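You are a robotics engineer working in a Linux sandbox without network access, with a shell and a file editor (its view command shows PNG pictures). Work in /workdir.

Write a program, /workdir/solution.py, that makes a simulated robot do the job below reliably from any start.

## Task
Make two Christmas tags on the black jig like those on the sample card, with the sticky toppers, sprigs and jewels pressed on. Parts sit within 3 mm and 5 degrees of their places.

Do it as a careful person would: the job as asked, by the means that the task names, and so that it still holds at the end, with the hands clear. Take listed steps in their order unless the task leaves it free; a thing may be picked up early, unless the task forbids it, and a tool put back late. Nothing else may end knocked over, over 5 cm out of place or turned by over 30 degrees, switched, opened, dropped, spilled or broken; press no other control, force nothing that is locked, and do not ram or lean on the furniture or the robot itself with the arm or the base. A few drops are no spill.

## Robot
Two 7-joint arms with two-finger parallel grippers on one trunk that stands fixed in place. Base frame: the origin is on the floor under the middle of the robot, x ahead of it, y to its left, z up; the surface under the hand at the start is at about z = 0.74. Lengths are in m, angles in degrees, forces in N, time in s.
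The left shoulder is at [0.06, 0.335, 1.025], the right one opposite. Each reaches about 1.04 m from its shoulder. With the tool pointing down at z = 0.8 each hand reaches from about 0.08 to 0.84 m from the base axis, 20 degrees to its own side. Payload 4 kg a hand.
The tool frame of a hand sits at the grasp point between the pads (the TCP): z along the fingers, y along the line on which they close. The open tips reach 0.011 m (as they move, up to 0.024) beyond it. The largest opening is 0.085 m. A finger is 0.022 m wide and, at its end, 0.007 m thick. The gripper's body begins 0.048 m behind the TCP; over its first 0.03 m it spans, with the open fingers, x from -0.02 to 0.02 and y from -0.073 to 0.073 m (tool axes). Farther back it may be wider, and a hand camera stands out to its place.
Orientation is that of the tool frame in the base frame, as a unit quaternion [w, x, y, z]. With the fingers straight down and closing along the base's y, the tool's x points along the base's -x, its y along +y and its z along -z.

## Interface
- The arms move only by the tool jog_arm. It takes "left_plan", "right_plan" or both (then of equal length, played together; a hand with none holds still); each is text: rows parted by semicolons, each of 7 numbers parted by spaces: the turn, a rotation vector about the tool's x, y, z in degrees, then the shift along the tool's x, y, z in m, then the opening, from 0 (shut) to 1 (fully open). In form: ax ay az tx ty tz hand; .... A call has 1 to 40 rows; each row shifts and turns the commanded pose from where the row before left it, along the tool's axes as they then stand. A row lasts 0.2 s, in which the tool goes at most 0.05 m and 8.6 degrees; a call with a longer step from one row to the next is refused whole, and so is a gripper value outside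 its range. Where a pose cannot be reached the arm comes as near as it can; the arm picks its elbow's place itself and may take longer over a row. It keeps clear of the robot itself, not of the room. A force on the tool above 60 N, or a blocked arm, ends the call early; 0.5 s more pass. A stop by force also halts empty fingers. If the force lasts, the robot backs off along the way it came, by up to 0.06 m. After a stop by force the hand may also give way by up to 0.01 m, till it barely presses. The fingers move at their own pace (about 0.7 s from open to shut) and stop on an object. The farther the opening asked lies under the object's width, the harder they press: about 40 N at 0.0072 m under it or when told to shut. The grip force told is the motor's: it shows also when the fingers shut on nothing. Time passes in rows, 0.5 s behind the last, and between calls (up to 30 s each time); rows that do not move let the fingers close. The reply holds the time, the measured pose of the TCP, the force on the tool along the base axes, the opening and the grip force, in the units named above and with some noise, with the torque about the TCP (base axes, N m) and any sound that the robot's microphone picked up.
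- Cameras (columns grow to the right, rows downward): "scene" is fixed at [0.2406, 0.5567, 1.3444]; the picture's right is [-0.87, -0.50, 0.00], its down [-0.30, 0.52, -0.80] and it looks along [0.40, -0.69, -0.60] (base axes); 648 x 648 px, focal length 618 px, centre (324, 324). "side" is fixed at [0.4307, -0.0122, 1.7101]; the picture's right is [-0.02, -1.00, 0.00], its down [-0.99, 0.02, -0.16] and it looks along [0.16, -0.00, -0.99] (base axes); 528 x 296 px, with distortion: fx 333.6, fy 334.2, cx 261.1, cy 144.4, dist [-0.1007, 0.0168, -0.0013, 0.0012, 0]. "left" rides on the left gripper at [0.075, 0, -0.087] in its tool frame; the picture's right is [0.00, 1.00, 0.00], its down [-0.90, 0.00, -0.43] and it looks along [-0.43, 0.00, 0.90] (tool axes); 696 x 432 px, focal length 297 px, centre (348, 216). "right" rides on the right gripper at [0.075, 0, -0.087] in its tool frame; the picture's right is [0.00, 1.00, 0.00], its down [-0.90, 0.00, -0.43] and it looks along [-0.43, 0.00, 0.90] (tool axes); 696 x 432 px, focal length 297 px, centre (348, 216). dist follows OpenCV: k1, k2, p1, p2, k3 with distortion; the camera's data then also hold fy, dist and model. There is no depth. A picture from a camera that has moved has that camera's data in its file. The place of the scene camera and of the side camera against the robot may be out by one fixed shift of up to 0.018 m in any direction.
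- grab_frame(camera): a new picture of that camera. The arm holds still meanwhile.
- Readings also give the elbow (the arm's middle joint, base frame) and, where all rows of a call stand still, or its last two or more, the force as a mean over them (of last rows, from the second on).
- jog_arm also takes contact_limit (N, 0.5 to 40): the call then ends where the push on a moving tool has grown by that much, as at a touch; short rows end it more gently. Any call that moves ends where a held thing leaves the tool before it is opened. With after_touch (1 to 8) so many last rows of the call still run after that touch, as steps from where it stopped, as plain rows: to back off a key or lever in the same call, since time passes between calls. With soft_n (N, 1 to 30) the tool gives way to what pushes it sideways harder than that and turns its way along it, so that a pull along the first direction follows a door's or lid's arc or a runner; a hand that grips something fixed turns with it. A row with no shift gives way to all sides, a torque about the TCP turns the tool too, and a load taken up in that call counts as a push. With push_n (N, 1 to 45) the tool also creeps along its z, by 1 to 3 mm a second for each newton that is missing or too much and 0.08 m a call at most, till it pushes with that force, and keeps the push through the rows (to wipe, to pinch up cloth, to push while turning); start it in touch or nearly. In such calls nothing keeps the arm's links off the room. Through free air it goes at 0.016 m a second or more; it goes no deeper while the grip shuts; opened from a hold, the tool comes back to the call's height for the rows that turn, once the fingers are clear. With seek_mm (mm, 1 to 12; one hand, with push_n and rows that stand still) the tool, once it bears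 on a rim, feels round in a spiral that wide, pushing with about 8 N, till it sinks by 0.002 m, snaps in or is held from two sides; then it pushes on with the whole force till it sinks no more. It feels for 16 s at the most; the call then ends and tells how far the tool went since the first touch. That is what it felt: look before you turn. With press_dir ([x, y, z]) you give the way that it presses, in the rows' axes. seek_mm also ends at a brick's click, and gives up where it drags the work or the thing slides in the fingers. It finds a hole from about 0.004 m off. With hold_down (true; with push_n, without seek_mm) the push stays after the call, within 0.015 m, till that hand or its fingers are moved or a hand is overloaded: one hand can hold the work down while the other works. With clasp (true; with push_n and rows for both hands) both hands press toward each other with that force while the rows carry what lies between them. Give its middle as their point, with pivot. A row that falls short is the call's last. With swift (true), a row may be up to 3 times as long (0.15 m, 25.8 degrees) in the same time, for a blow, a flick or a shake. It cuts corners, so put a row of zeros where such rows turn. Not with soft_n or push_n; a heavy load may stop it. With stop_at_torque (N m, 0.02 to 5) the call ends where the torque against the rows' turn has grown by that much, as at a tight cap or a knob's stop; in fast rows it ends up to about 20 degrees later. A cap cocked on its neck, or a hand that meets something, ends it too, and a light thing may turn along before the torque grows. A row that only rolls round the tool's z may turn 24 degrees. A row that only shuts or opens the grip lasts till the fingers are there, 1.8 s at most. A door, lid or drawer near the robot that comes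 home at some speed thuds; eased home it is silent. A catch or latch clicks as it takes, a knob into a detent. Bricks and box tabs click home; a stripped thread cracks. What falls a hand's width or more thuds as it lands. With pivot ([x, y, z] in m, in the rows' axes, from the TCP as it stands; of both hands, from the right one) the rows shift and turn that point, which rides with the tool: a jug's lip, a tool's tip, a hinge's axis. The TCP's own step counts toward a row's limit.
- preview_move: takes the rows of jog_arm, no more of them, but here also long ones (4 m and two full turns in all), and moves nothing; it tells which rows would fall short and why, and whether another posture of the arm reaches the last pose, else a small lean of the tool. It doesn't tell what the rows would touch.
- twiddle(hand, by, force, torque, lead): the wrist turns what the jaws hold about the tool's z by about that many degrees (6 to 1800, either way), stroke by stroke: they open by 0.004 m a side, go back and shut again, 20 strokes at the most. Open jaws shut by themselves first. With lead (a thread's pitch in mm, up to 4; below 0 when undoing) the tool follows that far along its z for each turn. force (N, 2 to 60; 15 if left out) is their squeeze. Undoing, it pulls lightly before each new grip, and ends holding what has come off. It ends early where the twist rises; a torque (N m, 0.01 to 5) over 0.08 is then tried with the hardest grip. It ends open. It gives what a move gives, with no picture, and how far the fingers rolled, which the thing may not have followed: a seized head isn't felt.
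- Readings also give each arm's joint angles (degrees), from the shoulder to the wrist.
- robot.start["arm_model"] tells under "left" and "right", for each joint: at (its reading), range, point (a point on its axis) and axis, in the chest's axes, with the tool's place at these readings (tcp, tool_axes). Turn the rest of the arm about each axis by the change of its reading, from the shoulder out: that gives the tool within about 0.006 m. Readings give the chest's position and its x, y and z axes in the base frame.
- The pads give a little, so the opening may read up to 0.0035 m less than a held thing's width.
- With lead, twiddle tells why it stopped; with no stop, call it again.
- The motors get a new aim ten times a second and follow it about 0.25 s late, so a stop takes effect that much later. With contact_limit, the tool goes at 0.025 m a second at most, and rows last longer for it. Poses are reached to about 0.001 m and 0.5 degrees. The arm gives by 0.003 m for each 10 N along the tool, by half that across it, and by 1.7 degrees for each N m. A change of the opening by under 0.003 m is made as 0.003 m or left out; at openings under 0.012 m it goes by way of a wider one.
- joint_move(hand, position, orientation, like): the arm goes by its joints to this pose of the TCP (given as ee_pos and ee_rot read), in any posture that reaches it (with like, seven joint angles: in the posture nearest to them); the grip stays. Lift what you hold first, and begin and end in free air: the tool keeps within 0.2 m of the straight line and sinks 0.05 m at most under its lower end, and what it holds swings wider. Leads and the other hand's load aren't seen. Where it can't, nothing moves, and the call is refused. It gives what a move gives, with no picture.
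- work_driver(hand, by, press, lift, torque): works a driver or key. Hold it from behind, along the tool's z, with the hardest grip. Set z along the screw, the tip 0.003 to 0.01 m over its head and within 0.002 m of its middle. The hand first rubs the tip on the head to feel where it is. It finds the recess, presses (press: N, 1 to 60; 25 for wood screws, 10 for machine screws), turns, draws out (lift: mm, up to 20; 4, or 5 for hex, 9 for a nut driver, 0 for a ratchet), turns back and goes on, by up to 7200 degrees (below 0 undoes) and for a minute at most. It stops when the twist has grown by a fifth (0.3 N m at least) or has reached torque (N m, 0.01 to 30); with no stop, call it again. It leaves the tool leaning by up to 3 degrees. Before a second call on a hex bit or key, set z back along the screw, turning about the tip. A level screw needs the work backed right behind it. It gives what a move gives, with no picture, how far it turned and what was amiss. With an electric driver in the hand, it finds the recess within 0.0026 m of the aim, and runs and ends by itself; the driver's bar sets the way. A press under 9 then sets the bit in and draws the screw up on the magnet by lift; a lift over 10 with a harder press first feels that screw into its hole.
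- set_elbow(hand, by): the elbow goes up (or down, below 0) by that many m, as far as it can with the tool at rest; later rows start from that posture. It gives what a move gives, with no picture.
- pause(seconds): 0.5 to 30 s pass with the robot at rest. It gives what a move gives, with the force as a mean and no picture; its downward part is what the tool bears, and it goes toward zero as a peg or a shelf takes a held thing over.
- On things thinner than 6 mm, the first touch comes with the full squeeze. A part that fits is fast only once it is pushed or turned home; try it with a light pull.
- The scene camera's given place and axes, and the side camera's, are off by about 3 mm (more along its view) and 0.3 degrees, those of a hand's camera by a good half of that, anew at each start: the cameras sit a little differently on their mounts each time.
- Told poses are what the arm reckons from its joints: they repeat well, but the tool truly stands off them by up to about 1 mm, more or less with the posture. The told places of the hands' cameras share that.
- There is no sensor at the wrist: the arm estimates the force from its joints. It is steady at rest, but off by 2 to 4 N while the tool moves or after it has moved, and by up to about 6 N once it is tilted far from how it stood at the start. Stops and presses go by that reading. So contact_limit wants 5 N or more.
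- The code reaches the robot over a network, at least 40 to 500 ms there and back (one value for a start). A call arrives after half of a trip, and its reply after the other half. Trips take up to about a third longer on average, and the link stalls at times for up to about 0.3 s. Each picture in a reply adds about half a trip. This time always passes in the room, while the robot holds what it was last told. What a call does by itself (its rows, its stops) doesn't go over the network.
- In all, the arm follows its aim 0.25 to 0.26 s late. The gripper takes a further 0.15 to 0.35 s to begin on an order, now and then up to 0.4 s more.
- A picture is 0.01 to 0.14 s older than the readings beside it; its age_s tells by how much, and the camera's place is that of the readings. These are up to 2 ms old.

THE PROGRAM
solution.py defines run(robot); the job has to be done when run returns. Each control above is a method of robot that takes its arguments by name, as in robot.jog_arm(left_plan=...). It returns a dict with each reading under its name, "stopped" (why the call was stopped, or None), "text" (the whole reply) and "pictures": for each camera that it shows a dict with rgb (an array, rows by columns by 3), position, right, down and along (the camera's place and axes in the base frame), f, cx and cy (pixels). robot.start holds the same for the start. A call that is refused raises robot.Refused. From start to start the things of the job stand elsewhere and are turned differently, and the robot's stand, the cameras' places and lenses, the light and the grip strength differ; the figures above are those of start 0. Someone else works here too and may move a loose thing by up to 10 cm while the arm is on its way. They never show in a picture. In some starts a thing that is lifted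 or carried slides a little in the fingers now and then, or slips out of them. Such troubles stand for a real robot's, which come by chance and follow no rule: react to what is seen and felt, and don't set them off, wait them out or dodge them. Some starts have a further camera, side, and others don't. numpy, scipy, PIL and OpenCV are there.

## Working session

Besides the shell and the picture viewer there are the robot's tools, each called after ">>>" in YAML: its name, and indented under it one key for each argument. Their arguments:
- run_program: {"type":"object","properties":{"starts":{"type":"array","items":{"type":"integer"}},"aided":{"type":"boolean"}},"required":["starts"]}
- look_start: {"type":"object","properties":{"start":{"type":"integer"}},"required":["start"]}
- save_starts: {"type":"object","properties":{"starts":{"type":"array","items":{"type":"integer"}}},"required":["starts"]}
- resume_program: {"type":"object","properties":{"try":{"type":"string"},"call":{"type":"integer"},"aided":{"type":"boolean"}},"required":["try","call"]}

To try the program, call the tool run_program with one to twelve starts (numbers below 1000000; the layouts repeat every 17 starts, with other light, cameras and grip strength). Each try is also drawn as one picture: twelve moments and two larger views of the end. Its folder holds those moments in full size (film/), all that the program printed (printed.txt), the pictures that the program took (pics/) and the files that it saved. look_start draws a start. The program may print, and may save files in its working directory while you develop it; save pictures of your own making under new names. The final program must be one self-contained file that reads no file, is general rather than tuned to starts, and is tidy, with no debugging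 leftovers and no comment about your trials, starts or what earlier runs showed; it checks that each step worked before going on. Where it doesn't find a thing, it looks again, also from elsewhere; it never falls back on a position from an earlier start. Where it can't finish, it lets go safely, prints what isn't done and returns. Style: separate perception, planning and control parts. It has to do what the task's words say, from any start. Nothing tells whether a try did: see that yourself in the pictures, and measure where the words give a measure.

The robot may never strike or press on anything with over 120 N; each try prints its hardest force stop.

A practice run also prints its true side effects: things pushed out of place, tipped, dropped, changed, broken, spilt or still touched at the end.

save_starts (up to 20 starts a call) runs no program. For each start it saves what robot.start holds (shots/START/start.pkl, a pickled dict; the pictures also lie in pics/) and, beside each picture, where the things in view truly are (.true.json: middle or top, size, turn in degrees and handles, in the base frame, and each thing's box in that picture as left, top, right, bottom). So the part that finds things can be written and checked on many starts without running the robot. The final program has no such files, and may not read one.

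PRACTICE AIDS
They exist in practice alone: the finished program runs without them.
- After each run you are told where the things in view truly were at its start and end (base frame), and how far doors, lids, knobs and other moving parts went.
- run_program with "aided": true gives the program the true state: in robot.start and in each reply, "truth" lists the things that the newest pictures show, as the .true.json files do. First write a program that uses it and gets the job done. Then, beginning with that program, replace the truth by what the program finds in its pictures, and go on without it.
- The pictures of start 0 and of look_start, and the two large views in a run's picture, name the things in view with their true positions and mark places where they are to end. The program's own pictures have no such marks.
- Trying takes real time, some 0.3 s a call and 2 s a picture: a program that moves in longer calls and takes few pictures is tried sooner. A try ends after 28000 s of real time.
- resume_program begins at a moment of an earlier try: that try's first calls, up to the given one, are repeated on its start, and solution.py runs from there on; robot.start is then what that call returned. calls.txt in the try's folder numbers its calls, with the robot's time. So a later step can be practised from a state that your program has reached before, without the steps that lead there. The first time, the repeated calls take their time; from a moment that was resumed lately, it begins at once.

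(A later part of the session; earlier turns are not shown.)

```bash
cd /workdir && cat src/c_models.py
```

```text
# --------------------------------------------------------------------------------------
# Perception: how things look, and where they lie
# --------------------------------------------------------------------------------------

# Qualities of a match from which on it is trusted, or worth a closer look.
SURE, LIKELY = 0.55, 0.38


class Shape:
    """A flat thing. Subclasses say how well poses of it fit a picture."""
    symmetry = 1
    map_step = 0.7 * MM

    def __init__(self, name, drawing, height):
        self.name, self.drawing, self.height = name, drawing, height
        self.in_hand = self  # how it looks between the fingers
        self.outline = drawing.outline()
        self.radius = np.linalg.norm(self.outline, axis=1).max()
        self.is_large = self.radius > 40 * MM  # enough for its size in a picture to tell its height
        inside = (np.argwhere(drawing.mask[::16, ::16]) * 16 - drawing.half) * drawing.STEP * MM
        self.cover = np.pad(np.vstack([self.outline, inside]), ((0, 0), (0, 1)))

    def score(self, view, poses, blur):
        """For each pose a measure to maximise; blur (m) widens its peak."""
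        raise NotImplementedError

    def quality(self, view, pose):
        """From 0 to 1: how surely the thing is seen at this pose."""
        raise NotImplementedError

    def features(self, rgb):
        return rgb

    def template(self, yaw):
        return self.drawing.render(self.map_step, yaw)

    def likeness(self, rgb, seen, yaws):
        """For each cell of a map, how like the thing it looks, and at which yaw."""
        image = self.features(rgb).astype(np.float32)
        image[~seen] = image[seen].mean(axis=0)
        maps = []
        for yaw in yaws:
            colours, mask = self.template(yaw)
            padded = cv2.copyMakeBorder(image, *[len(mask) // 2] * 4, cv2.BORDER_REPLICATE)
            match = cv2.matchTemplate(padded, self.features(colours).astype(np.float32),
                                      cv2.TM_CCOEFF_NORMED, mask=mask.astype(np.uint8))
            maps.append(np.where(np.abs(match) <= 1, match, 0))
        return np.max(maps, axis=0), np.asarray(yaws)[np.argmax(maps, axis=0)]


class Printed(Shape):
    """A thing known by the picture on its face."""

    def __init__(self, name, drawing, height, face):
        super().__init__(name, drawing, height)
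        step = np.sqrt(drawing.mask.sum() / 1400) * drawing.STEP * MM
        colours, mask = drawing.render(step)
        cells = np.argwhere(mask) - len(mask) // 2
        self.points = np.c_[cells * step, np.full(len(cells), face)]
        self.colours = colours[mask]

    def score(self, view, poses, blur=0):
        rgb, seen = view.read(spread(poses, self.points))
        weights = seen[..., None].astype(np.float32)
        found, wanted = ((c - weighted_mean(c, weights)[:, None]) * weights for c in (rgb, self.colours[None]))
        norm = np.sqrt((found ** 2).sum(axis=(1, 2)) * (wanted ** 2).sum(axis=(1, 2)))
        return (found * wanted).sum(axis=(1, 2)) / (norm + 1) * np.minimum(seen.mean(axis=1) / 0.45, 1)

    def quality(self, view, pose):
        rgb, seen = view.read(spread(pose, self.points))
        if not seen.any():
            return 0.0
        off_colour = np.linalg.norm(chroma(rgb[seen].mean(axis=0)) - chroma(self.colours[seen[0]].mean(axis=0)))
        return float(self.score(view, pose)[0] - 6 * max(off_colour - 0.08, 0))


class Edged(Shape):
    """A thing known by its edges: rows of x, y, z, the outward normal's x and y, and the
    depth of a wall under the edge that looks like the top."""
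    least_seen = 0.3

    def __init__(self, name, drawing, height, edges):
        super().__init__(name, drawing, height)
        self.edges = edges
        self.normals = np.pad(edges[:, 3:5], ((0, 0), (0, 1)))

    def edge(self, inner, outer):
        return contrast(inner, outer)

    def _strength(self, view, poses, width, shift=0.0):
        """Contrast across each edge, moved outward by shift, and whether it is in sight."""
        points = spread(poses, self.edges[:, :3])
        normals = spread(poses, self.edges[:, :3] + self.normals) - points
        faces_camera = ((view.origin - points) * normals).sum(axis=-1) > 0
        points[..., 2] -= faces_camera * self.edges[:, 5]
        return self._across(view, points + shift * normals, width * normals)

    def _across(self, view, points, steps):
        inner, inner_seen = view.read(points - steps)
        outer, outer_seen = view.read(points + steps)
        return self.edge(inner, outer), inner_seen & outer_seen

    def score(self, view, poses, blur):
        width = max(blur, np.linalg.norm(view.origin - np.atleast_2d(poses)[0, :3]) / view.focal)
        strength, seen = self._strength(view, poses, width)
        return weighted_mean(strength, seen) * np.minimum(seen.mean(axis=1) / self.least_seen, 1)

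    def quality(self, view, pose):
        """The share of the edges that are stronger than what lies just beside them."""
        width = 1.2 * np.linalg.norm(view.origin - pose[:3]) / view.focal
        strength, seen = self._strength(view, pose, width)
        beside = np.maximum(*(self._strength(view, pose, width, side * 3 * width)[0] for side in (-1, 1)))
        sharp = (strength > beside) & (strength > 0.2)
        return float(weighted_mean(sharp, seen)[0] * min(seen.mean() / self.least_seen, 1))


class Tag(Edged):
    map_step = 1.5 * MM

    def features(self, rgb):
        return chroma(rgb)

    def edge(self, inner, outer):
        return colour_contrast(inner, outer)

    def template(self, yaw):
        """The tag within a neutral border."""
        colours, mask = super().template(yaw)
        colours[~mask] = 100
        return colours, ndimage.binary_dilation(mask, iterations=4)

    def quality(self, view, pose):
        colours, mask = self.drawing.render(4 * MM)
        cells = np.argwhere(mask) - len(mask) // 2
        rgb, seen = view.read(spread(pose, np.c_[cells * 4 * MM, np.full(len(cells), self.height)]))
        alike = np.linalg.norm(chroma(rgb) - chroma(colours[mask]), axis=-1) < 0.17
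        return super().quality(view, pose) * min(weighted_mean(alike, seen)[0] / 0.5, 1)


class Jewel(Edged):
    """A round faceted stone, known by its colour and by the rim of its crown."""
    symmetry = 10
    least_seen = 0.45
    map_step = 0.6 * MM
    RADIUS, WALL, HEIGHT = 6.0 * MM, 3.3 * MM, 6.5 * MM
    profile = np.array([(RADIUS, 0), (RADIUS, WALL), (4.6 * MM, 5.3 * MM), (2.85 * MM, HEIGHT)])
    facet_damping = 0.5

    def __init__(self, name, colour, colour_range):
        drawing = Drawing(8)
        drawing.stroke(colour, 2 * self.RADIUS / MM, [(0, 0)])
        super().__init__(name, drawing, self.HEIGHT, circle_edges((0, 0), self.RADIUS, self.WALL, 64))
        self.tint, self.colour_range = chroma(np.array(colour, float)), colour_range
        self.crown = np.vstack([circle_edges((0, 0), r * MM, 5 * MM, 8 * r)[:, :3] for r in (1, 2, 3, 4)])

    def _has_colour(self, rgb):
        """From 0 to 1."""
        return 1 / (1 + (np.linalg.norm(chroma(rgb) - self.tint, axis=-1) / self.colour_range) ** 4)

    def _colour_share(self, view, pose):
        rgb, seen = view.read(spread(pose, self.crown))
        return weighted_mean(self._has_colour(rgb), seen)[0]

    def _rim(self, view, poses):
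        """Points along the outline that the stone has from this camera."""
        places = np.atleast_2d(poses)[:, None, :3]
        ray = places[0, 0] - view.origin
        spans = self.profile[:, 0] - np.outer(self.normals @ ray / ray[2], self.profile[:, 1])
        radius, z = self.profile[np.argmax(spans, axis=1)].T
        return places + radius[:, None] * self.normals + z[:, None] * UP

    def edge(self, inner, outer):
        """Facets differ in brightness alone, so edges within the stone's colour count for little."""
        within = self.facet_damping * self._has_colour(outer)
        return colour_contrast(inner, outer) * self._has_colour(inner) * (1 - within)

    def _strength(self, view, poses, width, shift=0.0):
        return self._across(view, self._rim(view, poses) + shift * self.normals, width * self.normals)

    def likeness(self, rgb, seen, yaws):
        """How well the stone's colour fills a disc, and how it stands out on its weaker sides."""
        def shifted(offset):
            return cv2.warpAffine(rgb, np.c_[np.eye(2), -offset[::-1] / self.map_step], seen.shape[::-1])

        ring = np.sort([self.edge(shifted(normal * (self.RADIUS - 2.4 * MM)), shifted(normal * (self.RADIUS + 2.4 * MM)))
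                        for normal in self.edges[::4, 3:5]], axis=0)
        disc = self.drawing.render(self.map_step)[1].astype(np.float32)
        coloured = cv2.filter2D(self._has_colour(rgb) * seen, -1, disc / disc.sum())
        return 4 * ring[:10].mean(axis=0) * np.minimum(coloured / 0.6, 1), np.full(seen.shape, yaws[len(yaws) // 2])

    def quality(self, view, pose):
        return super().quality(view, pose) * min(self._colour_share(view, pose) / 0.5, 1)


class Mirror(Jewel):
    """A colourless stone. Its wall looks like the ground, and glare on its top can outshine its rim."""
    profile = Jewel.profile[1:]
    facet_damping = 0.7

    def quality(self, view, pose):
        """High where it stands out all round by more than the ground varies, and is no darker."""
        (inner, inner_seen), (outer, outer_seen), (beyond, _) = (
            view.read(self._rim(view, pose) + shift * MM * self.normals) for shift in (-2.5, 1, 3))
        step = colour_contrast(inner, outer) * self._has_colour(inner)
        stands_out = (step > np.maximum(colour_contrast(outer, beyond), 0.3)) & inner_seen & outer_seen
        brightness = min(inner.mean() / (0.9 * outer.mean() + 1), 1)
        return float((stands_out.mean() * brightness * min(self._colour_share(view, pose) / 0.85, 1)) ** 2)


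class HeldMirror(Mirror):
    """A colourless stone between the black fingers: it is dark but for its flat top."""
    least_seen = 0.8

    def edge(self, inner, outer):
        return contrast(inner, outer) * (outer.sum(axis=-1) > inner.sum(axis=-1))

    def _strength(self, view, poses, width, shift=0.0):
        """Contrast across the far side of its outline and the near side of its top."""
        places, normals = np.atleast_2d(poses)[:, None, :3], self.normals
        ray = places[0, 0] - view.origin
        far = normals @ ray / np.hypot(ray[0], ray[1]) > 0.6
        rim, rim_seen = super()._strength(view, poses, width, shift)
        top_edge = places + (self.profile[-1, 0] + shift) * normals + self.HEIGHT * UP
        top, top_seen = self._across(view, top_edge, -width * normals)
        return np.where(far, rim, top), np.where(far, rim_seen, top_seen)

    def quality(self, view, pose):
        return Edged.quality(self, view, pose)


def circle_edges(middle, radius, z, count):
    angles = np.arange(count) * 2 * np.pi / count
    normals = np.c_[np.cos(angles), np.sin(angles)]
    return np.c_[middle + radius * normals, np.full(count, z), normals, np.zeros(count)]


def polygon_edges(corners, z, wall):
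    """Edge samples along a polygon (mm, anticlockwise), leaving out its rounded corners."""
    corners, rows = np.array(corners, float) * MM, []
    for start, end in zip(corners, np.roll(corners, -1, axis=0)):
        length = np.linalg.norm(end - start)
        along = (end - start) / length
        rows += [[*(start + s * along), z, along[1], -along[0], wall]
                 for s in np.linspace(2.5 * MM, length - 2.5 * MM, int(length / MM))]
    return np.array(rows)


def rectangle(y, half_x, half_y):
    return [(half_x, y - half_y), (half_x, y + half_y), (-half_x, y + half_y), (-half_x, y - half_y)]


TAG_CORNERS = [(53, -14), (53, 14), (37.5, 29), (-53, 29), (-53, -29), (37.5, -29)]
PAD_COLOUR = (122, 126, 128)
BURGUNDY = [(110, 28, 42)]
RAINBOW = [(175, 115, 162), (152, 110, 147), (122, 102, 127), (104, 117, 126), (105, 139, 129), (122, 153, 109),
           (163, 163, 95), (179, 146, 92), (182, 133, 107), (180, 117, 119), (195, 125, 134)]
JOY_SCRIPT = [
    [(13.9, 12.6), (4.1, 12.1), (-10.0, 11.1), (-19.8, 13.6), (-23.0, 18.6), (-19.5, 21.6), (-13.6, 18.4),
     (-8.9, 12.6), (-1.6, 4.4)],
    [(-2.1, 3.7), (-1.4, 5.0), (13.5, 6.0), (14.8, 2.1), (6.7, 0.0), (-0.1, 0.5), (-2.3, 2.5)],
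    [(1.6, -1.3), (4.9, -4.8)],
    [(19.6, -3.8), (16.2, -4.5), (7.7, -4.4), (4.4, -8.0), (7.8, -11.3)],
    [(23.2, -9.8), (17.2, -9.9), (3.4, -11.7), (-9.5, -9.7), (-12.8, -4.6), (-8.5, -1.9), (-1.4, -7.4),
     (1.3, -10.9), (13.2, -20.8), (20.4, -20.3), (22.2, -17.7)]]


def draw_tag(drawing, bands, x=0, y=0):
    """A tag whose colour runs through the bands from its foot to its hole."""
    blank = Drawing(drawing.half * drawing.STEP)
    blank.polygon((1, 1, 1), np.add(TAG_CORNERS, (x, y)))
    rows, columns = np.nonzero(blank.mask)
    along = (rows - drawing.half) * drawing.STEP - x
    for channel, values in enumerate(np.transpose(bands)):
        drawing.rgb[rows, columns, channel] = np.interp(along, np.linspace(-50, 50, len(bands)), values)


def make_tag(name, bands):
    drawing = Drawing(70)
    draw_tag(drawing, bands)
    hole = circle_edges((PAD_PINS[0, 0], 0), 2.85 * MM, 2 * MM, 16)
    return Tag(name, drawing, 2 * MM, np.vstack([polygon_edges(TAG_CORNERS, 2 * MM, 2 * MM), hole]))


def make_topper(name, script, sheet, scale):
    drawing = Drawing(36)
    drawing.stroke(script, 3.4 * scale, [(17.7 * scale, 12.8 * scale)])
    for line in JOY_SCRIPT:
        drawing.stroke(script, 2.3 * scale, np.multiply(line, scale))
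    drawing.backing(sheet, 1.6)
    return Printed(name, drawing, 5.4 * MM, 5.4 * MM)


def make_berry_sprig():
    drawing, green, red = Drawing(22), (40, 100, 60), (170, 25, 32)
    drawing.stroke(green, 1.2, [(0, 15.6), (0, -11.5)])
    for side in (-1, 1):
        drawing.stroke(green, 4.0, [(1.4 * side, 8.7), (4.2 * side, 4.6)])
        drawing.stroke(green, 3.9, [(1.3 * side, 1.6), (3.9 * side, -2.7)])
        drawing.stroke(red, 4.9, [(3.2 * side, -8.9)])
    drawing.stroke(red, 4.9, [(0, -13.9)])
    drawing.backing((200, 198, 188), 1.5)
    return Printed("berry sprig", drawing, 5.0 * MM, 4.6 * MM)


def make_fir_sprig():
    drawing, white = Drawing(22), (200, 198, 188)
    drawing.stroke(white, 1.25, [(0, 14.8), (0, -14.2)])
    for k, side in itertools.product(range(8), (-1, 1)):
        drawing.stroke(white, 1.25, [(0, 11.5 - 3.49 * k), ((6.2 - 0.6 * k) * side, 6.9 - 3.1 * k)])
    drawing.backing((25, 68, 40), 1.1)
    return Printed("fir sprig", drawing, 5.0 * MM, 5.0 * MM)


def make_jig():
    drawing, plate, pads = Drawing(125), rectangle(0, 66, 89), [rectangle(y, 50, 25) for y in (-43, 43)]
    drawing.polygon((110, 120, 122), rectangle(0, 74, 97))
    drawing.polygon((48, 50, 54), plate)
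    for pad in pads:
        drawing.polygon(PAD_COLOUR, pad)
    edges = [polygon_edges(plate, 8.2 * MM, 8.2 * MM)[::2]] + [polygon_edges(pad, PAD_TOP, 0) for pad in pads]
    jig = Edged("jig", drawing, PAD_TOP, np.vstack(edges))
    jig.map_step = 2 * MM
    return jig


def make_sample_card():
    drawing, card = Drawing(115), rectangle(0, 62, 80)
    drawing.polygon((110, 120, 122), rectangle(0, 70, 88))
    drawing.polygon((200, 198, 186), card)
    draw_tag(drawing, RAINBOW, 6, 43)
    draw_tag(drawing, BURGUNDY, 6, -43)
    shape = Edged("sample card", drawing, CARD_TOP, polygon_edges(card, CARD_TOP, 0))
    shape.map_step = 2 * MM
    return shape


JIG = make_jig()
SAMPLE_CARD = make_sample_card()
RAINBOW_TAG = make_tag("rainbow tag", RAINBOW)
BURGUNDY_TAG = make_tag("burgundy tag", BURGUNDY)
WHITE_TOPPER = make_topper("white topper", (220, 216, 205), (148, 142, 154), 1.0)
GOLD_TOPPER = make_topper("gold topper", (185, 155, 90), (110, 62, 72), 0.985)
BERRY_SPRIG = make_berry_sprig()
FIR_SPRIG = make_fir_sprig()
SILVER_JEWEL = Mirror("silver jewel", (150, 150, 150), 0.04)
SILVER_JEWEL.in_hand = HeldMirror("silver jewel", (150, 150, 150), 0.04)
GOLD_JEWEL = Jewel("gold jewel", (180, 130, 24), 0.11)


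def refine(shape, views, pose, start=0.8 * MM, free_height=False):
    """Climb from pose to the best fit of the shape in all the views."""
    ray = pose[:3] - np.mean([view.origin for view in views], axis=0)
    moves = [[1, 0, 0, 0], [0, 1, 0, 0]]
    if shape.symmetry == 1:
        moves.append([0, 0, 0, 1 / shape.radius])
    if free_height:
        moves.append([*(2 * ray / ray[2]), 0])
    moves = np.array(list(itertools.product((0, -1, 1), repeat=len(moves)))) @ np.array(moves)
    step = start
    while step > 0.04 * MM:
        for _ in range(8):
            poses = pose + step * moves
            best = np.argmax(sum(shape.score(view, poses, step) for view in views))
            pose = poses[best]
            if best == 0:
                break
        step /= 2
    return pose


def scores(shape, view, poses, blur):
    return np.concatenate([shape.score(view, poses[i:i + 200], blur) for i in range(0, len(poses), 200)])


def turns(shape, swing, step):
    """Yaws within swing either way that move the shape's edge by about step."""
    count = int(swing * shape.radius / step) if shape.symmetry == 1 else 0
    return swing * np.arange(-count, count + 1) / max(count, 1)


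def track(shape, view, guess, reach=6 * MM, swing=np.radians(12)):
    """The best pose of the shape near a guess, and its quality."""
    step = 1.5 * MM if shape.is_large else 1 * MM
    shifts = step * np.arange(-int(reach / step), int(reach / step) + 1)
    poses = guess + np.array(list(itertools.product(shifts, shifts, [0], turns(shape, swing, 1.5 * step))))
    pose = refine(shape, [view], poses[np.argmax(scores(shape, view, poses, step))], step / 2)
    return pose, shape.quality(view, pose)


def track_held(shape, view, gripped, hand_yaw, floor):
    """The pose of a held shape that was gripped at a pose, and its quality. It lies midway
    between the pads, but may have turned or slid along them, or down as far as floor."""
    drops = [0, 2, 4, 6] if shape.is_large else [0]
    slides = np.array(list(itertools.product(range(-6, 7), (-0.8, 0, 0.8), drops, turns(shape, np.radians(12), 1.5 * MM))))
    poses = gripped + np.c_[slides[:, :3] * [MM, MM, -MM] @ turn(hand_yaw).T, slides[:, 3]]
    best = np.argmax(scores(shape, view, poses, 1 * MM) * (1 - 0.025 * np.abs(slides[:, 0])))
    pose = refine(shape, [view], poses[best], 0.5 * MM, free_height=shape.is_large)
    quality, drop = shape.quality(view, pose), gripped[2] - pose[2]
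    if not shape.is_large:
        # A small thing that slid down looks as if it had come toward the camera.
        drift = (along_sight(view, shape, pose, pose[2] - 1 * MM) - pose)[:2]
        drop = (gripped - pose)[:2] @ drift / (drift @ drift) * MM
    z = gripped[2] if abs(drop) < 1.5 * MM or (drop < 0 and not shape.is_large) else max(gripped[2] - drop, floor)
    return along_sight(view, shape, pose, z), quality


def search(shape, view, middle, radius, yaw_range=np.radians(24), count=3):
    """Poses of the shape at the height of middle and within radius of it, with their
    qualities, best first."""
    points, rgb, seen = view.from_above(middle, radius + shape.radius, middle[2] + 0.7 * shape.height, shape.map_step)
    if seen.mean() < 0.01:
        return []
    steps = int(np.ceil(yaw_range / np.radians(8)))
    likeness, yaws = shape.likeness(rgb, seen, middle[3] + yaw_range * np.arange(-steps, steps + 1) / max(steps, 1))
    likeness[~seen | (np.linalg.norm(points[..., :2] - middle[:2], axis=-1) > radius)] = 0
    peaks = np.argwhere((likeness == ndimage.maximum_filter(likeness, int(1.5 * shape.radius / shape.map_step)))
                        & (likeness > 0.25))
    found = []
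    for cell in sorted(map(tuple, peaks), key=lambda cell: -likeness[cell])[:count]:
        pose = refine(shape, [view], np.r_[points[cell][:2], middle[2], yaws[cell]], 2 * shape.map_step)
        found.append((pose, shape.quality(view, pose)))
    return sorted(found, key=lambda item: -item[1])


def along_sight(view, shape, pose, z):
    """The pose at height z in which the shape would be seen where it is seen at pose."""
    ray = pose[:3] + 0.7 * shape.height * UP - view.origin
    return pose + np.r_[ray * (z - pose[2]) / ray[2], 0]


def triangulate(shape, sightings):
    """The pose, height included, of a shape seen as (view, pose) from two or more places."""
    lift = 0.7 * shape.height * UP
    rays = [pose[:3] + lift - view.origin for view, pose in sightings]
    flatten = [np.eye(3) - np.outer(ray, ray) / (ray @ ray) for ray in rays]
    meeting = np.linalg.solve(sum(flatten), sum(m @ view.origin for m, (view, _) in zip(flatten, sightings)))
    start = np.r_[meeting - lift, sightings[-1][1][3]]
    return refine(shape, [view for view, _ in sightings], start, 0.4 * MM, free_height=True)


def agreed_poses(shape, views, middle, radius, count, allowed=lambda pose: True):
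    """The count allowed poses near middle that the views bear out best, or none."""
    poses = []
    for view in views:
        for pose, _ in search(shape, view, middle, radius, count=count + shape.symmetry):
            if allowed(pose) and all(apart(pose, other) > shape.radius / 2 for other in poses):
                poses.append(refine(shape, views, pose))
    ratings = [sorted(shape.quality(view, pose) for view in views)[-2] for pose in poses]
    best = [poses[k] for k in np.argsort(ratings)[::-1][:count] if ratings[k] > LIKELY]
    return best if len(best) == count else []


def footprints(things):
    """Points (n, 2) that cover things given as (shape, pose)."""
    return np.vstack([np.empty((0, 2))] + [spread(pose, shape.cover)[0, :, :2] for shape, pose in things])


def read_trimmings(tag, shapes, views, guess):
    """The pose of a finished tag and the poses of its trimmings, in the order of shapes; or None."""
    poses = agreed_poses(tag, views, guess, 0.02, 1)
    if not poses:
        return None
    base, found = poses[0], []

    def is_bare(pose):
        return (np.all(np.abs(relative(base, pose)[:2]) < tag.outline.max(axis=0) - 4 * MM)
                and np.all(np.linalg.norm(footprints(found) - pose[:2], axis=1) > 4 * MM))

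    for shape in dict.fromkeys(shapes):
        poses = agreed_poses(shape, views, base + [0, 0, tag.height, 0], 0.05, shapes.count(shape), is_bare)
        if not poses:
            return None
        found += [(shape, pose) for pose in poses]
    return base, [pose for _, pose in found]


def colour_gains(view, jig):
    """Gains that give the jig's pads their own colour in this camera."""
    spots = MM * np.array(list(itertools.product(range(-35, 36, 5), (-55, -43, -31, 31, 43, 55), [PAD_TOP / MM])))
    rgb, seen = view.read(spread(jig, spots))
    return chroma(np.array(PAD_COLOUR, float)) / chroma(np.median(rgb[seen], axis=0))
```

```bash
cd /workdir && cat src/d_planning.py src/e_control.py
```

```text
# --------------------------------------------------------------------------------------
# Planning
# --------------------------------------------------------------------------------------

@dataclass(frozen=True)
class Part:
    """A kind of part and how it may be handled."""
    shape: Shape
    step: int             # the leaflet's step in which it is put on
    holds: tuple          # (yaw of the hand, middle of the contact along the pad, allowed shifts of the pad)
    wall: float           # height of the sides that the pads can bear on
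    sink: float = 2 * MM  # how far the fingertips go under its underside where there is room


def holds(*rows):
    """Holds in degrees and mm, each also with the hand turned half round."""
    return tuple((np.radians(yaw + half), sign * middle * MM, tuple(MM * np.array(shifts)))
                 for yaw, middle, shifts in rows for half, sign in ((0, 1), (180, -1)))


TAG_HOLDS = holds((0, 0, (0, -12, 12, -24, 24)))
TOPPER_HOLDS = holds((0, 10, (0,)))
SPRIG_SHIFTS = (0, -2, 2, -4, 4, -6, 6)
JEWEL_HOLDS = holds(*((yaw, 0, SPRIG_SHIFTS) for yaw in range(-90, 90, 9)))

TAGS = [Part(shape, 2, TAG_HOLDS, 2 * MM, 6 * MM) for shape in (BURGUNDY_TAG, RAINBOW_TAG)]

# What goes on each tag, in an order that leaves room for the fingers.
TRIMMINGS = {
    RAINBOW_TAG: [Part(BERRY_SPRIG, 3, holds((90, -2, (0,)), (0, 0, SPRIG_SHIFTS)), 3.8 * MM),
                  Part(FIR_SPRIG, 3, holds((0, 0, SPRIG_SHIFTS)), 3.8 * MM),
                  Part(WHITE_TOPPER, 3, TOPPER_HOLDS, 4.2 * MM),
                  Part(SILVER_JEWEL, 4, JEWEL_HOLDS, Jewel.WALL)],
    BURGUNDY_TAG: [Part(GOLD_TOPPER, 3, TOPPER_HOLDS, 4.2 * MM),
                   *3 * [Part(GOLD_JEWEL, 4, JEWEL_HOLDS, Jewel.WALL)]],
}

APPROACH_GAP = 3.5 * MM
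RELEASE_GAP = 1.8 * MM
DODGE = 0.7 * MM
REACH_MARGIN = MM * np.array([4, 0, 20, 0])
PITCHES = np.radians([0, 4, -4, 8, -8, 11, -11, 14, -14, 17, -17])


@dataclass
class Grip:
    """How a thing is held: the TCP's pose in the thing's frame, the hand's pitch, and the width held."""
    pose: np.ndarray
    pitch: float
    width: float

    @property
    def depth(self):
        """How far the fingertips stand out under the thing."""
        lowest = tip_reach(self.width) * np.cos(self.pitch) + FINGER_HALF_WIDTH * abs(np.sin(self.pitch))
        return max(lowest - self.pose[2], 0)


@dataclass
class Transfer:
    """A way to take a part and to lay it."""
    grip: Grip
    spin: float         # the turn that a jewel is taken to have when gripped
    offset: np.ndarray  # from the part's place, to make room for the fingers
    gap: float          # between each finger and the part on the way down to it


def tool_axes(yaw, pitch):
    """Fingers down; at yaw 0 they close along y and a pitch leans their tips forward."""
    cos, sin = np.cos(pitch), np.sin(pitch)
    return turn(yaw) @ np.array([[-cos, 0, sin], [0, 1, 0], [-sin, 0, -cos]])


def beyond_reach(side, pose, pitch):
    """The level vector by which pose lies beyond the reach of the left (1) or right (-1) arm."""
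    wrist = pose[:3] - WRIST_TO_TCP * tool_axes(pose[3], pitch)[:, 2] - SHOULDER * [1, side, 1]
    out = np.hypot(wrist[0], wrist[1])
    return wrist * [1, 1, 0] * max(1 - np.sqrt(WRIST_REACH ** 2 - wrist[2] ** 2) / out, 0)


def least_pitch(side, pose):
    """The smallest pitch that brings the hand as near to pose as any does."""
    pitches = np.radians([0, 5, -5, 10, -10, 15, -15, 20, -20, 25, -25])
    return min(pitches, key=lambda pitch: np.linalg.norm(beyond_reach(side, pose, pitch)) + 0.08 * abs(pitch))


def bearing(side, point):
    """The direction in which an arm stretches to reach point."""
    return np.arctan2(point[1] - side * SHOULDER[1], point[0] - SHOULDER[0])


def unwound(side, yaw):
    """The yaw on the one turn that this arm's wrist has: mostly to its own side."""
    return side * (wrap(side * yaw - np.radians(125)) + np.radians(125))


def easy_yaw(side, point):
    """A yaw that looks ahead and keeps the wrist off its stop."""
    return side * max(side * bearing(side, point) + np.radians(12), 0)


def awkwardness(side, tcp):
    """A cost for turning the hand far from ahead, or toward the wrist's stop."""
    past_stop = side * (bearing(side, tcp) - unwound(side, tcp[3]))
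    return 0.5 * unwound(side, tcp[3]) ** 2 + 25 * max(past_stop, 0)


def make_grip(part, yaw, middle, shift, pitch, sink):
    """The grip on a part, or None where the pads would not get enough of it."""
    outline = part.shape.outline @ turn(yaw)[:2, :2]
    across = outline[np.abs(outline[:, 0] - middle - shift) < FINGER_HALF_WIDTH, 1]
    slope = np.sin(pitch)
    tip_height = FINGER_HALF_WIDTH * abs(slope) - sink
    if tip_height - shift * slope > part.wall - 1.3 * MM:
        return None
    tip = np.array([middle + shift, (across.max() + across.min()) / 2, tip_height])
    tcp = tip - tip_reach(np.ptp(across)) * np.array([slope, 0, -np.cos(pitch)])
    return Grip(np.r_[turn(yaw) @ tcp, yaw], pitch, np.ptp(across))


def finger_room(tcp, grip, gap, obstacles):
    """How far each finger, opened by gap, stays from obstacles (n, 2); below 0 where it meets them."""
    local = (obstacles - tcp[:2]) @ turn(tcp[3])[:2, :2]
    along = np.abs(local[:, :1] - (tip_reach(grip.width) - 3 * MM) * np.sin(grip.pitch)) - FINGER_HALF_WIDTH
    half = (FINGER_THICKNESS + gap) / 2
    across = np.abs(local[:, 1:] * [1, -1] - grip.width / 2 - half) - half
    outside = np.hypot(np.maximum(along, 0), np.maximum(across, 0))
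    return np.min(outside + np.minimum(np.maximum(along, across), 0), axis=0, initial=np.inf)


def finger_middles(tcp, opening):
    """The spots (2, 2) under the middles of the two fingers."""
    return np.array([compose(tcp, [0, side * (opening + FINGER_THICKNESS) / 2, 0, 0])[:2] for side in (-1, 1)])


def crowding(tcp, grip, gap, obstacles):
    """A cost for fingers that come near obstacles."""
    return float(np.sum(np.maximum(3.5 - finger_room(tcp, grip, gap, obstacles) / MM, 0) ** 2))


def pin_footprints(pad):
    rims = np.vstack([circle_edges(pin[:2], pin[2], 0, 12)[:, :3] for pin in PAD_PINS])
    return spread(pad, rims)[0, :, :2]


def reachable_grip(part, side, ends, hold, sink):
    """The most upright grip of this hold with which the arm reaches the part at all of ends."""
    for pitch in PITCHES:
        grip = make_grip(part, *hold, pitch, sink)
        if grip and not any(beyond_reach(side, compose(end, grip.pose) + REACH_MARGIN, pitch).any() for end in ends):
            return grip
    return None


def plan_transfers(part, side, source, target, near_source, near_target, raised):
    """Ways for an arm to take a part from source to target past obstacles, best first.
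    raised tells that the part lies on its pedestal, with room under its edges."""
    near_source, near_target = (points[np.linalg.norm(points - pose[:2], axis=1) < 0.06]
                                for points, pose in ((near_source, source), (near_target, target)))
    plans = []
    for (yaw, middle, shifts), spin in itertools.product(part.holds, range(part.shape.symmetry)):
        spun = source + [0, 0, 0, 2 * np.pi * spin / part.shape.symmetry]
        for shift in shifts:
            grip = reachable_grip(part, side, (spun, target), (yaw, middle, shift), part.sink * raised)
            if grip is None:
                continue
            taking = compose(spun, grip.pose)
            room = finger_room(taking, grip, 0, near_source).min()
            gap = np.clip(room - 1 * MM, RELEASE_GAP, APPROACH_GAP)
            cost = (30 * abs(grip.pitch) + 0.5 * abs(shift) / MM + 2 * (spin != 0) + awkwardness(side, taking)
                    + crowding(taking, grip, APPROACH_GAP, near_source))
            for dodge in (0, -DODGE, DODGE):
                offset = np.r_[turn(yaw) @ [0, dodge, 0], 0]
                laying = compose(compose(target, offset), grip.pose)
                extra = 2 * (dodge != 0) + awkwardness(side, laying) + crowding(laying, grip, RELEASE_GAP, near_target)
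                plans.append((cost + extra, Transfer(grip, spun[3] - source[3], offset, gap)))
    return [plan for _, plan in sorted(plans, key=lambda item: item[0])]


# --------------------------------------------------------------------------------------
# Control
# --------------------------------------------------------------------------------------

OVERSHOOT = 6 * MM  # how far past a surface a hand aims so as to feel it


class Arm:
    """One arm with its gripper and camera. side is 1 for the left and -1 for the right."""
    ROWS_PER_CALL = 40
    ROW_TURN = np.radians(8)
    CLEAR_HEIGHT = TABLE + 0.085
    TOUCH = 6.0
    PUSH_LEAN = 0.11  # a push that is aimed straight down also drives outward from the shoulder

    def __init__(self, robot, side):
        self.robot, self.side = robot, side
        self.name = "left" if side > 0 else "right"
        self.height_error = 0.0
        self.mount_error = np.zeros(3)
        self.gains = np.ones(3)
        self.reading = robot.start
        self.aim = self.tool
        self.opening = MAX_OPENING
        self.held_width = None
        self.taken_at = None

    @property
    def tool(self):
        """The measured place and axes of the TCP."""
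        w, x, y, z = self.reading[self.name + "_ee_rot"]
        place = np.array(self.reading[self.name + "_ee_pos"]) - self.height_error * UP
        return place, Rotation.from_quat([x, y, z, w]).as_matrix()

    @staticmethod
    def _stance(tool):
        """Pose and pitch for a place and axes."""
        place, axes = tool
        return np.r_[place, np.arctan2(-axes[0, 1], axes[1, 1])], -np.arcsin(axes[2, 0])

    @property
    def pose(self):
        return self._stance(self.tool)[0]

    @property
    def pitch(self):
        return self._stance(self.aim)[1]

    @property
    def width(self):
        return self.reading[self.name + "_grip_width"]

    def _path(self, stops, step):
        """Places and axes, a row apart, from the aim through stops, each a pose and a pitch."""
        path, (pose, pitch) = [], self._stance(self.aim)
        here = np.r_[pose[:3], unwound(self.side, pose[3]), pitch]
        for pose, pitch in stops:
            there = np.r_[pose[:3], unwound(self.side, pose[3]), pitch]
            count = max(np.linalg.norm(there[:3] - here[:3]) / step, np.linalg.norm(there[3:] - here[3:]) / self.ROW_TURN)
            for point in np.linspace(here, there, int(count) + 2)[1:]:
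                path.append((point[:3] - beyond_reach(self.side, point[:4], point[4]), tool_axes(*point[3:])))
            here = there
        return path

    def _plan(self, path):
        rows = []
        for (start, axes), (end, end_axes) in zip([self.aim] + path, path):
            spin = Rotation.from_matrix(axes.T @ end_axes).as_rotvec(degrees=True)
            rows.append(" ".join(f"{value:.6f}" for value in (*spin, *(end - start) @ axes, self.opening / MAX_OPENING)))
        return {self.name + "_plan": ";".join(rows)}

    def _play(self, path, **options):
        """Run a path. Returns why it was stopped, or None."""
        stopped = None
        for first in range(0, len(path), self.ROWS_PER_CALL):
            piece = path[first:first + self.ROWS_PER_CALL]
            self.reading = self.robot.jog_arm(**self._plan(piece), **options)
            stopped = self.reading["stopped"]
            self.aim = self.tool if stopped else piece[-1]
            if stopped:
                break
        if self.held_width is not None and not self.holding():
            raise Trouble("it slipped from the fingers")
        return stopped

    def move(self, *stops, step=0.03):
        """Go through stops in free air and come to rest."""
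        path = self._path(stops, step)
        stopped = self._play(path + path[-1:])
        if stopped or np.linalg.norm(self.tool[0] - self.aim[0]) > 6 * MM:
            self.aim = self.tool
            raise Trouble(f"the {self.name} arm did not get there ({stopped or 'it fell short'})")

    def shift(self, by, step):
        """Shift and turn the aim gently. Returns whether something stopped the hand."""
        aim, pitch = self._stance(self.aim)
        return bool(self._play(self._path([(aim + by, pitch)], step), contact_limit=self.TOUCH))

    def can_reach(self, stops):
        path = self._path(stops, 0.1)
        path = path[::-(len(path) // self.ROWS_PER_CALL + 1)][::-1]
        return "fall short" not in self.robot.preview_move(**self._plan(path))["text"]

    def route(self, pose, pitch, height=CLEAR_HEIGHT):
        """Stops that lead up to height, across, and down to pose."""
        here, own_pitch = self._stance(self.aim)
        stops = [(np.r_[here[:2], height, here[3]], own_pitch)] if here[2] < height - 1 * MM else []
        if pose[2] < height:
            stops.append((np.r_[pose[:2], height, pose[3]], pitch))
        return stops + [(pose, pitch)]

    def travel(self, pose, opening=None):
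        """Take the empty hand to pose, as upright as its reach allows."""
        self.rise_to(self.CLEAR_HEIGHT)
        self.opening = self.opening if opening is None else opening
        self.move(*self.route(pose, least_pitch(self.side, pose)))

    def rise_to(self, z, step=0.015):
        pose, pitch = self._stance(self.aim)
        if pose[2] < z - 1 * MM:
            self.move((np.r_[pose[:2], z, pose[3]], pitch), step=step)

    def settle(self, pose, tolerance=0.4 * MM):
        """Nudge the aim till the measured pose is at pose, or something is in the way."""
        for gain in (1.0, 0.7, 0.7, 0.7):
            error = np.r_[(pose - self.pose)[:3], wrap(pose[3] - self.pose[3])]
            if np.abs(error[:3]).max() < tolerance and abs(error[3]) < np.radians(0.6):
                return
            if self.shift(gain * error, 2 * MM):
                return

    def feel_down(self, z, step=1 * MM):
        """Lower the TCP toward z. Returns whether something stopped it."""
        return self.shift(np.array([0, 0, z - self.pose[2], 0]), step)

    def push(self, force, rows):
        """From a touch, bear down with force for some rows, then come just clear.
        Returns the force and the TCP's height reached."""
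        touch, pitch = self._stance(self.aim)
        way = np.r_[turn(bearing(self.side, touch)) @ [-self.PUSH_LEAN, 0, -1], 0]
        depth = reached = 0.0
        for hold in (2, rows):
            depth += ARM_GIVE * (force - reached) * (1 if reached else 0.8)
            path = self._path([(touch + min(depth, 16 * MM) * way, pitch)], 1.5 * MM)
            self._play(path + hold * path[-1:])
            reached = self.reading[self.name + "_wrist_force"][2]
        z = self.pose[2]
        self._play(self._path([(touch, pitch), (touch + [0, 0, 2.5 * MM, 0], pitch)], 3 * MM))
        return reached, z

    def set_opening(self, opening):
        self.opening = float(np.clip(opening, 0, MAX_OPENING))
        self._play([self.aim])

    def grasp(self, width):
        """Close on a thing of this width. Returns whether one is held; if not, the fingers are open again."""
        opening = self.opening
        self.set_opening(width - SQUEEZE)
        if abs(self.width - width) < 3 * MM and self.holding():
            self.held_width, self.taken_at = self.width, self.pose
            return True
        self.set_opening(opening)
        return False

    def holding(self):
        return self.width > self.opening + 1 * MM and self.reading[self.name + "_grip_force"] > 4

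    def release(self, gap=RELEASE_GAP):
        if self.held_width is not None:
            opening, self.held_width = self.held_width + 2 * gap, None
            self.set_opening(opening)

    def carry_back(self):
        """Bring the held thing back over where it was taken."""
        above = self.taken_at + [0, 0, 0.01, 0]
        self.move(*self.route(above, self.pitch, max(above[2], self.pose[2]) + 0.015), step=0.02)
        self.settle(above)

    def set_down(self):
        self.feel_down(TABLE + tip_reach(self.width) - OVERSHOOT, step=2 * MM)

    def look(self):
        picture = dict(self.robot.grab_frame(camera=self.name)["pictures"][self.name])
        picture["position"] = np.array(picture["position"]) - self.height_error * UP
        return View(picture, self.tool, self.width, self.mount_error, self.gains)

    def look_from(self, pose):
        self.travel(pose, MAX_OPENING)
        return self.look()

    def set_height(self, error):
        """Take in that the arm's heights read this much too high."""
        self.height_error += error
        self.aim = (self.aim[0] - error * UP, self.aim[1])

    @property
    def parking(self):
        return np.array([0.42, 0.38 * self.side, 1.0, np.radians(40) * self.side])

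    def park(self):
        if apart(self.pose, self.parking) > 0.02:
            self.travel(self.parking)

    def unfold(self):
        """Go to the parking place in the elbow-out posture that unwound() counts on."""
        axes = tool_axes(self.parking[3], 0)
        x, y, z, w = Rotation.from_matrix(axes).as_quat()
        try:
            self.reading = self.robot.joint_move(hand=self.name, position=self.parking[:3].tolist(),
                                                 orientation=[w, x, y, z], like=ELBOW_OUT)
            self.aim = self.tool
        except self.robot.Refused:
            self.park()
```

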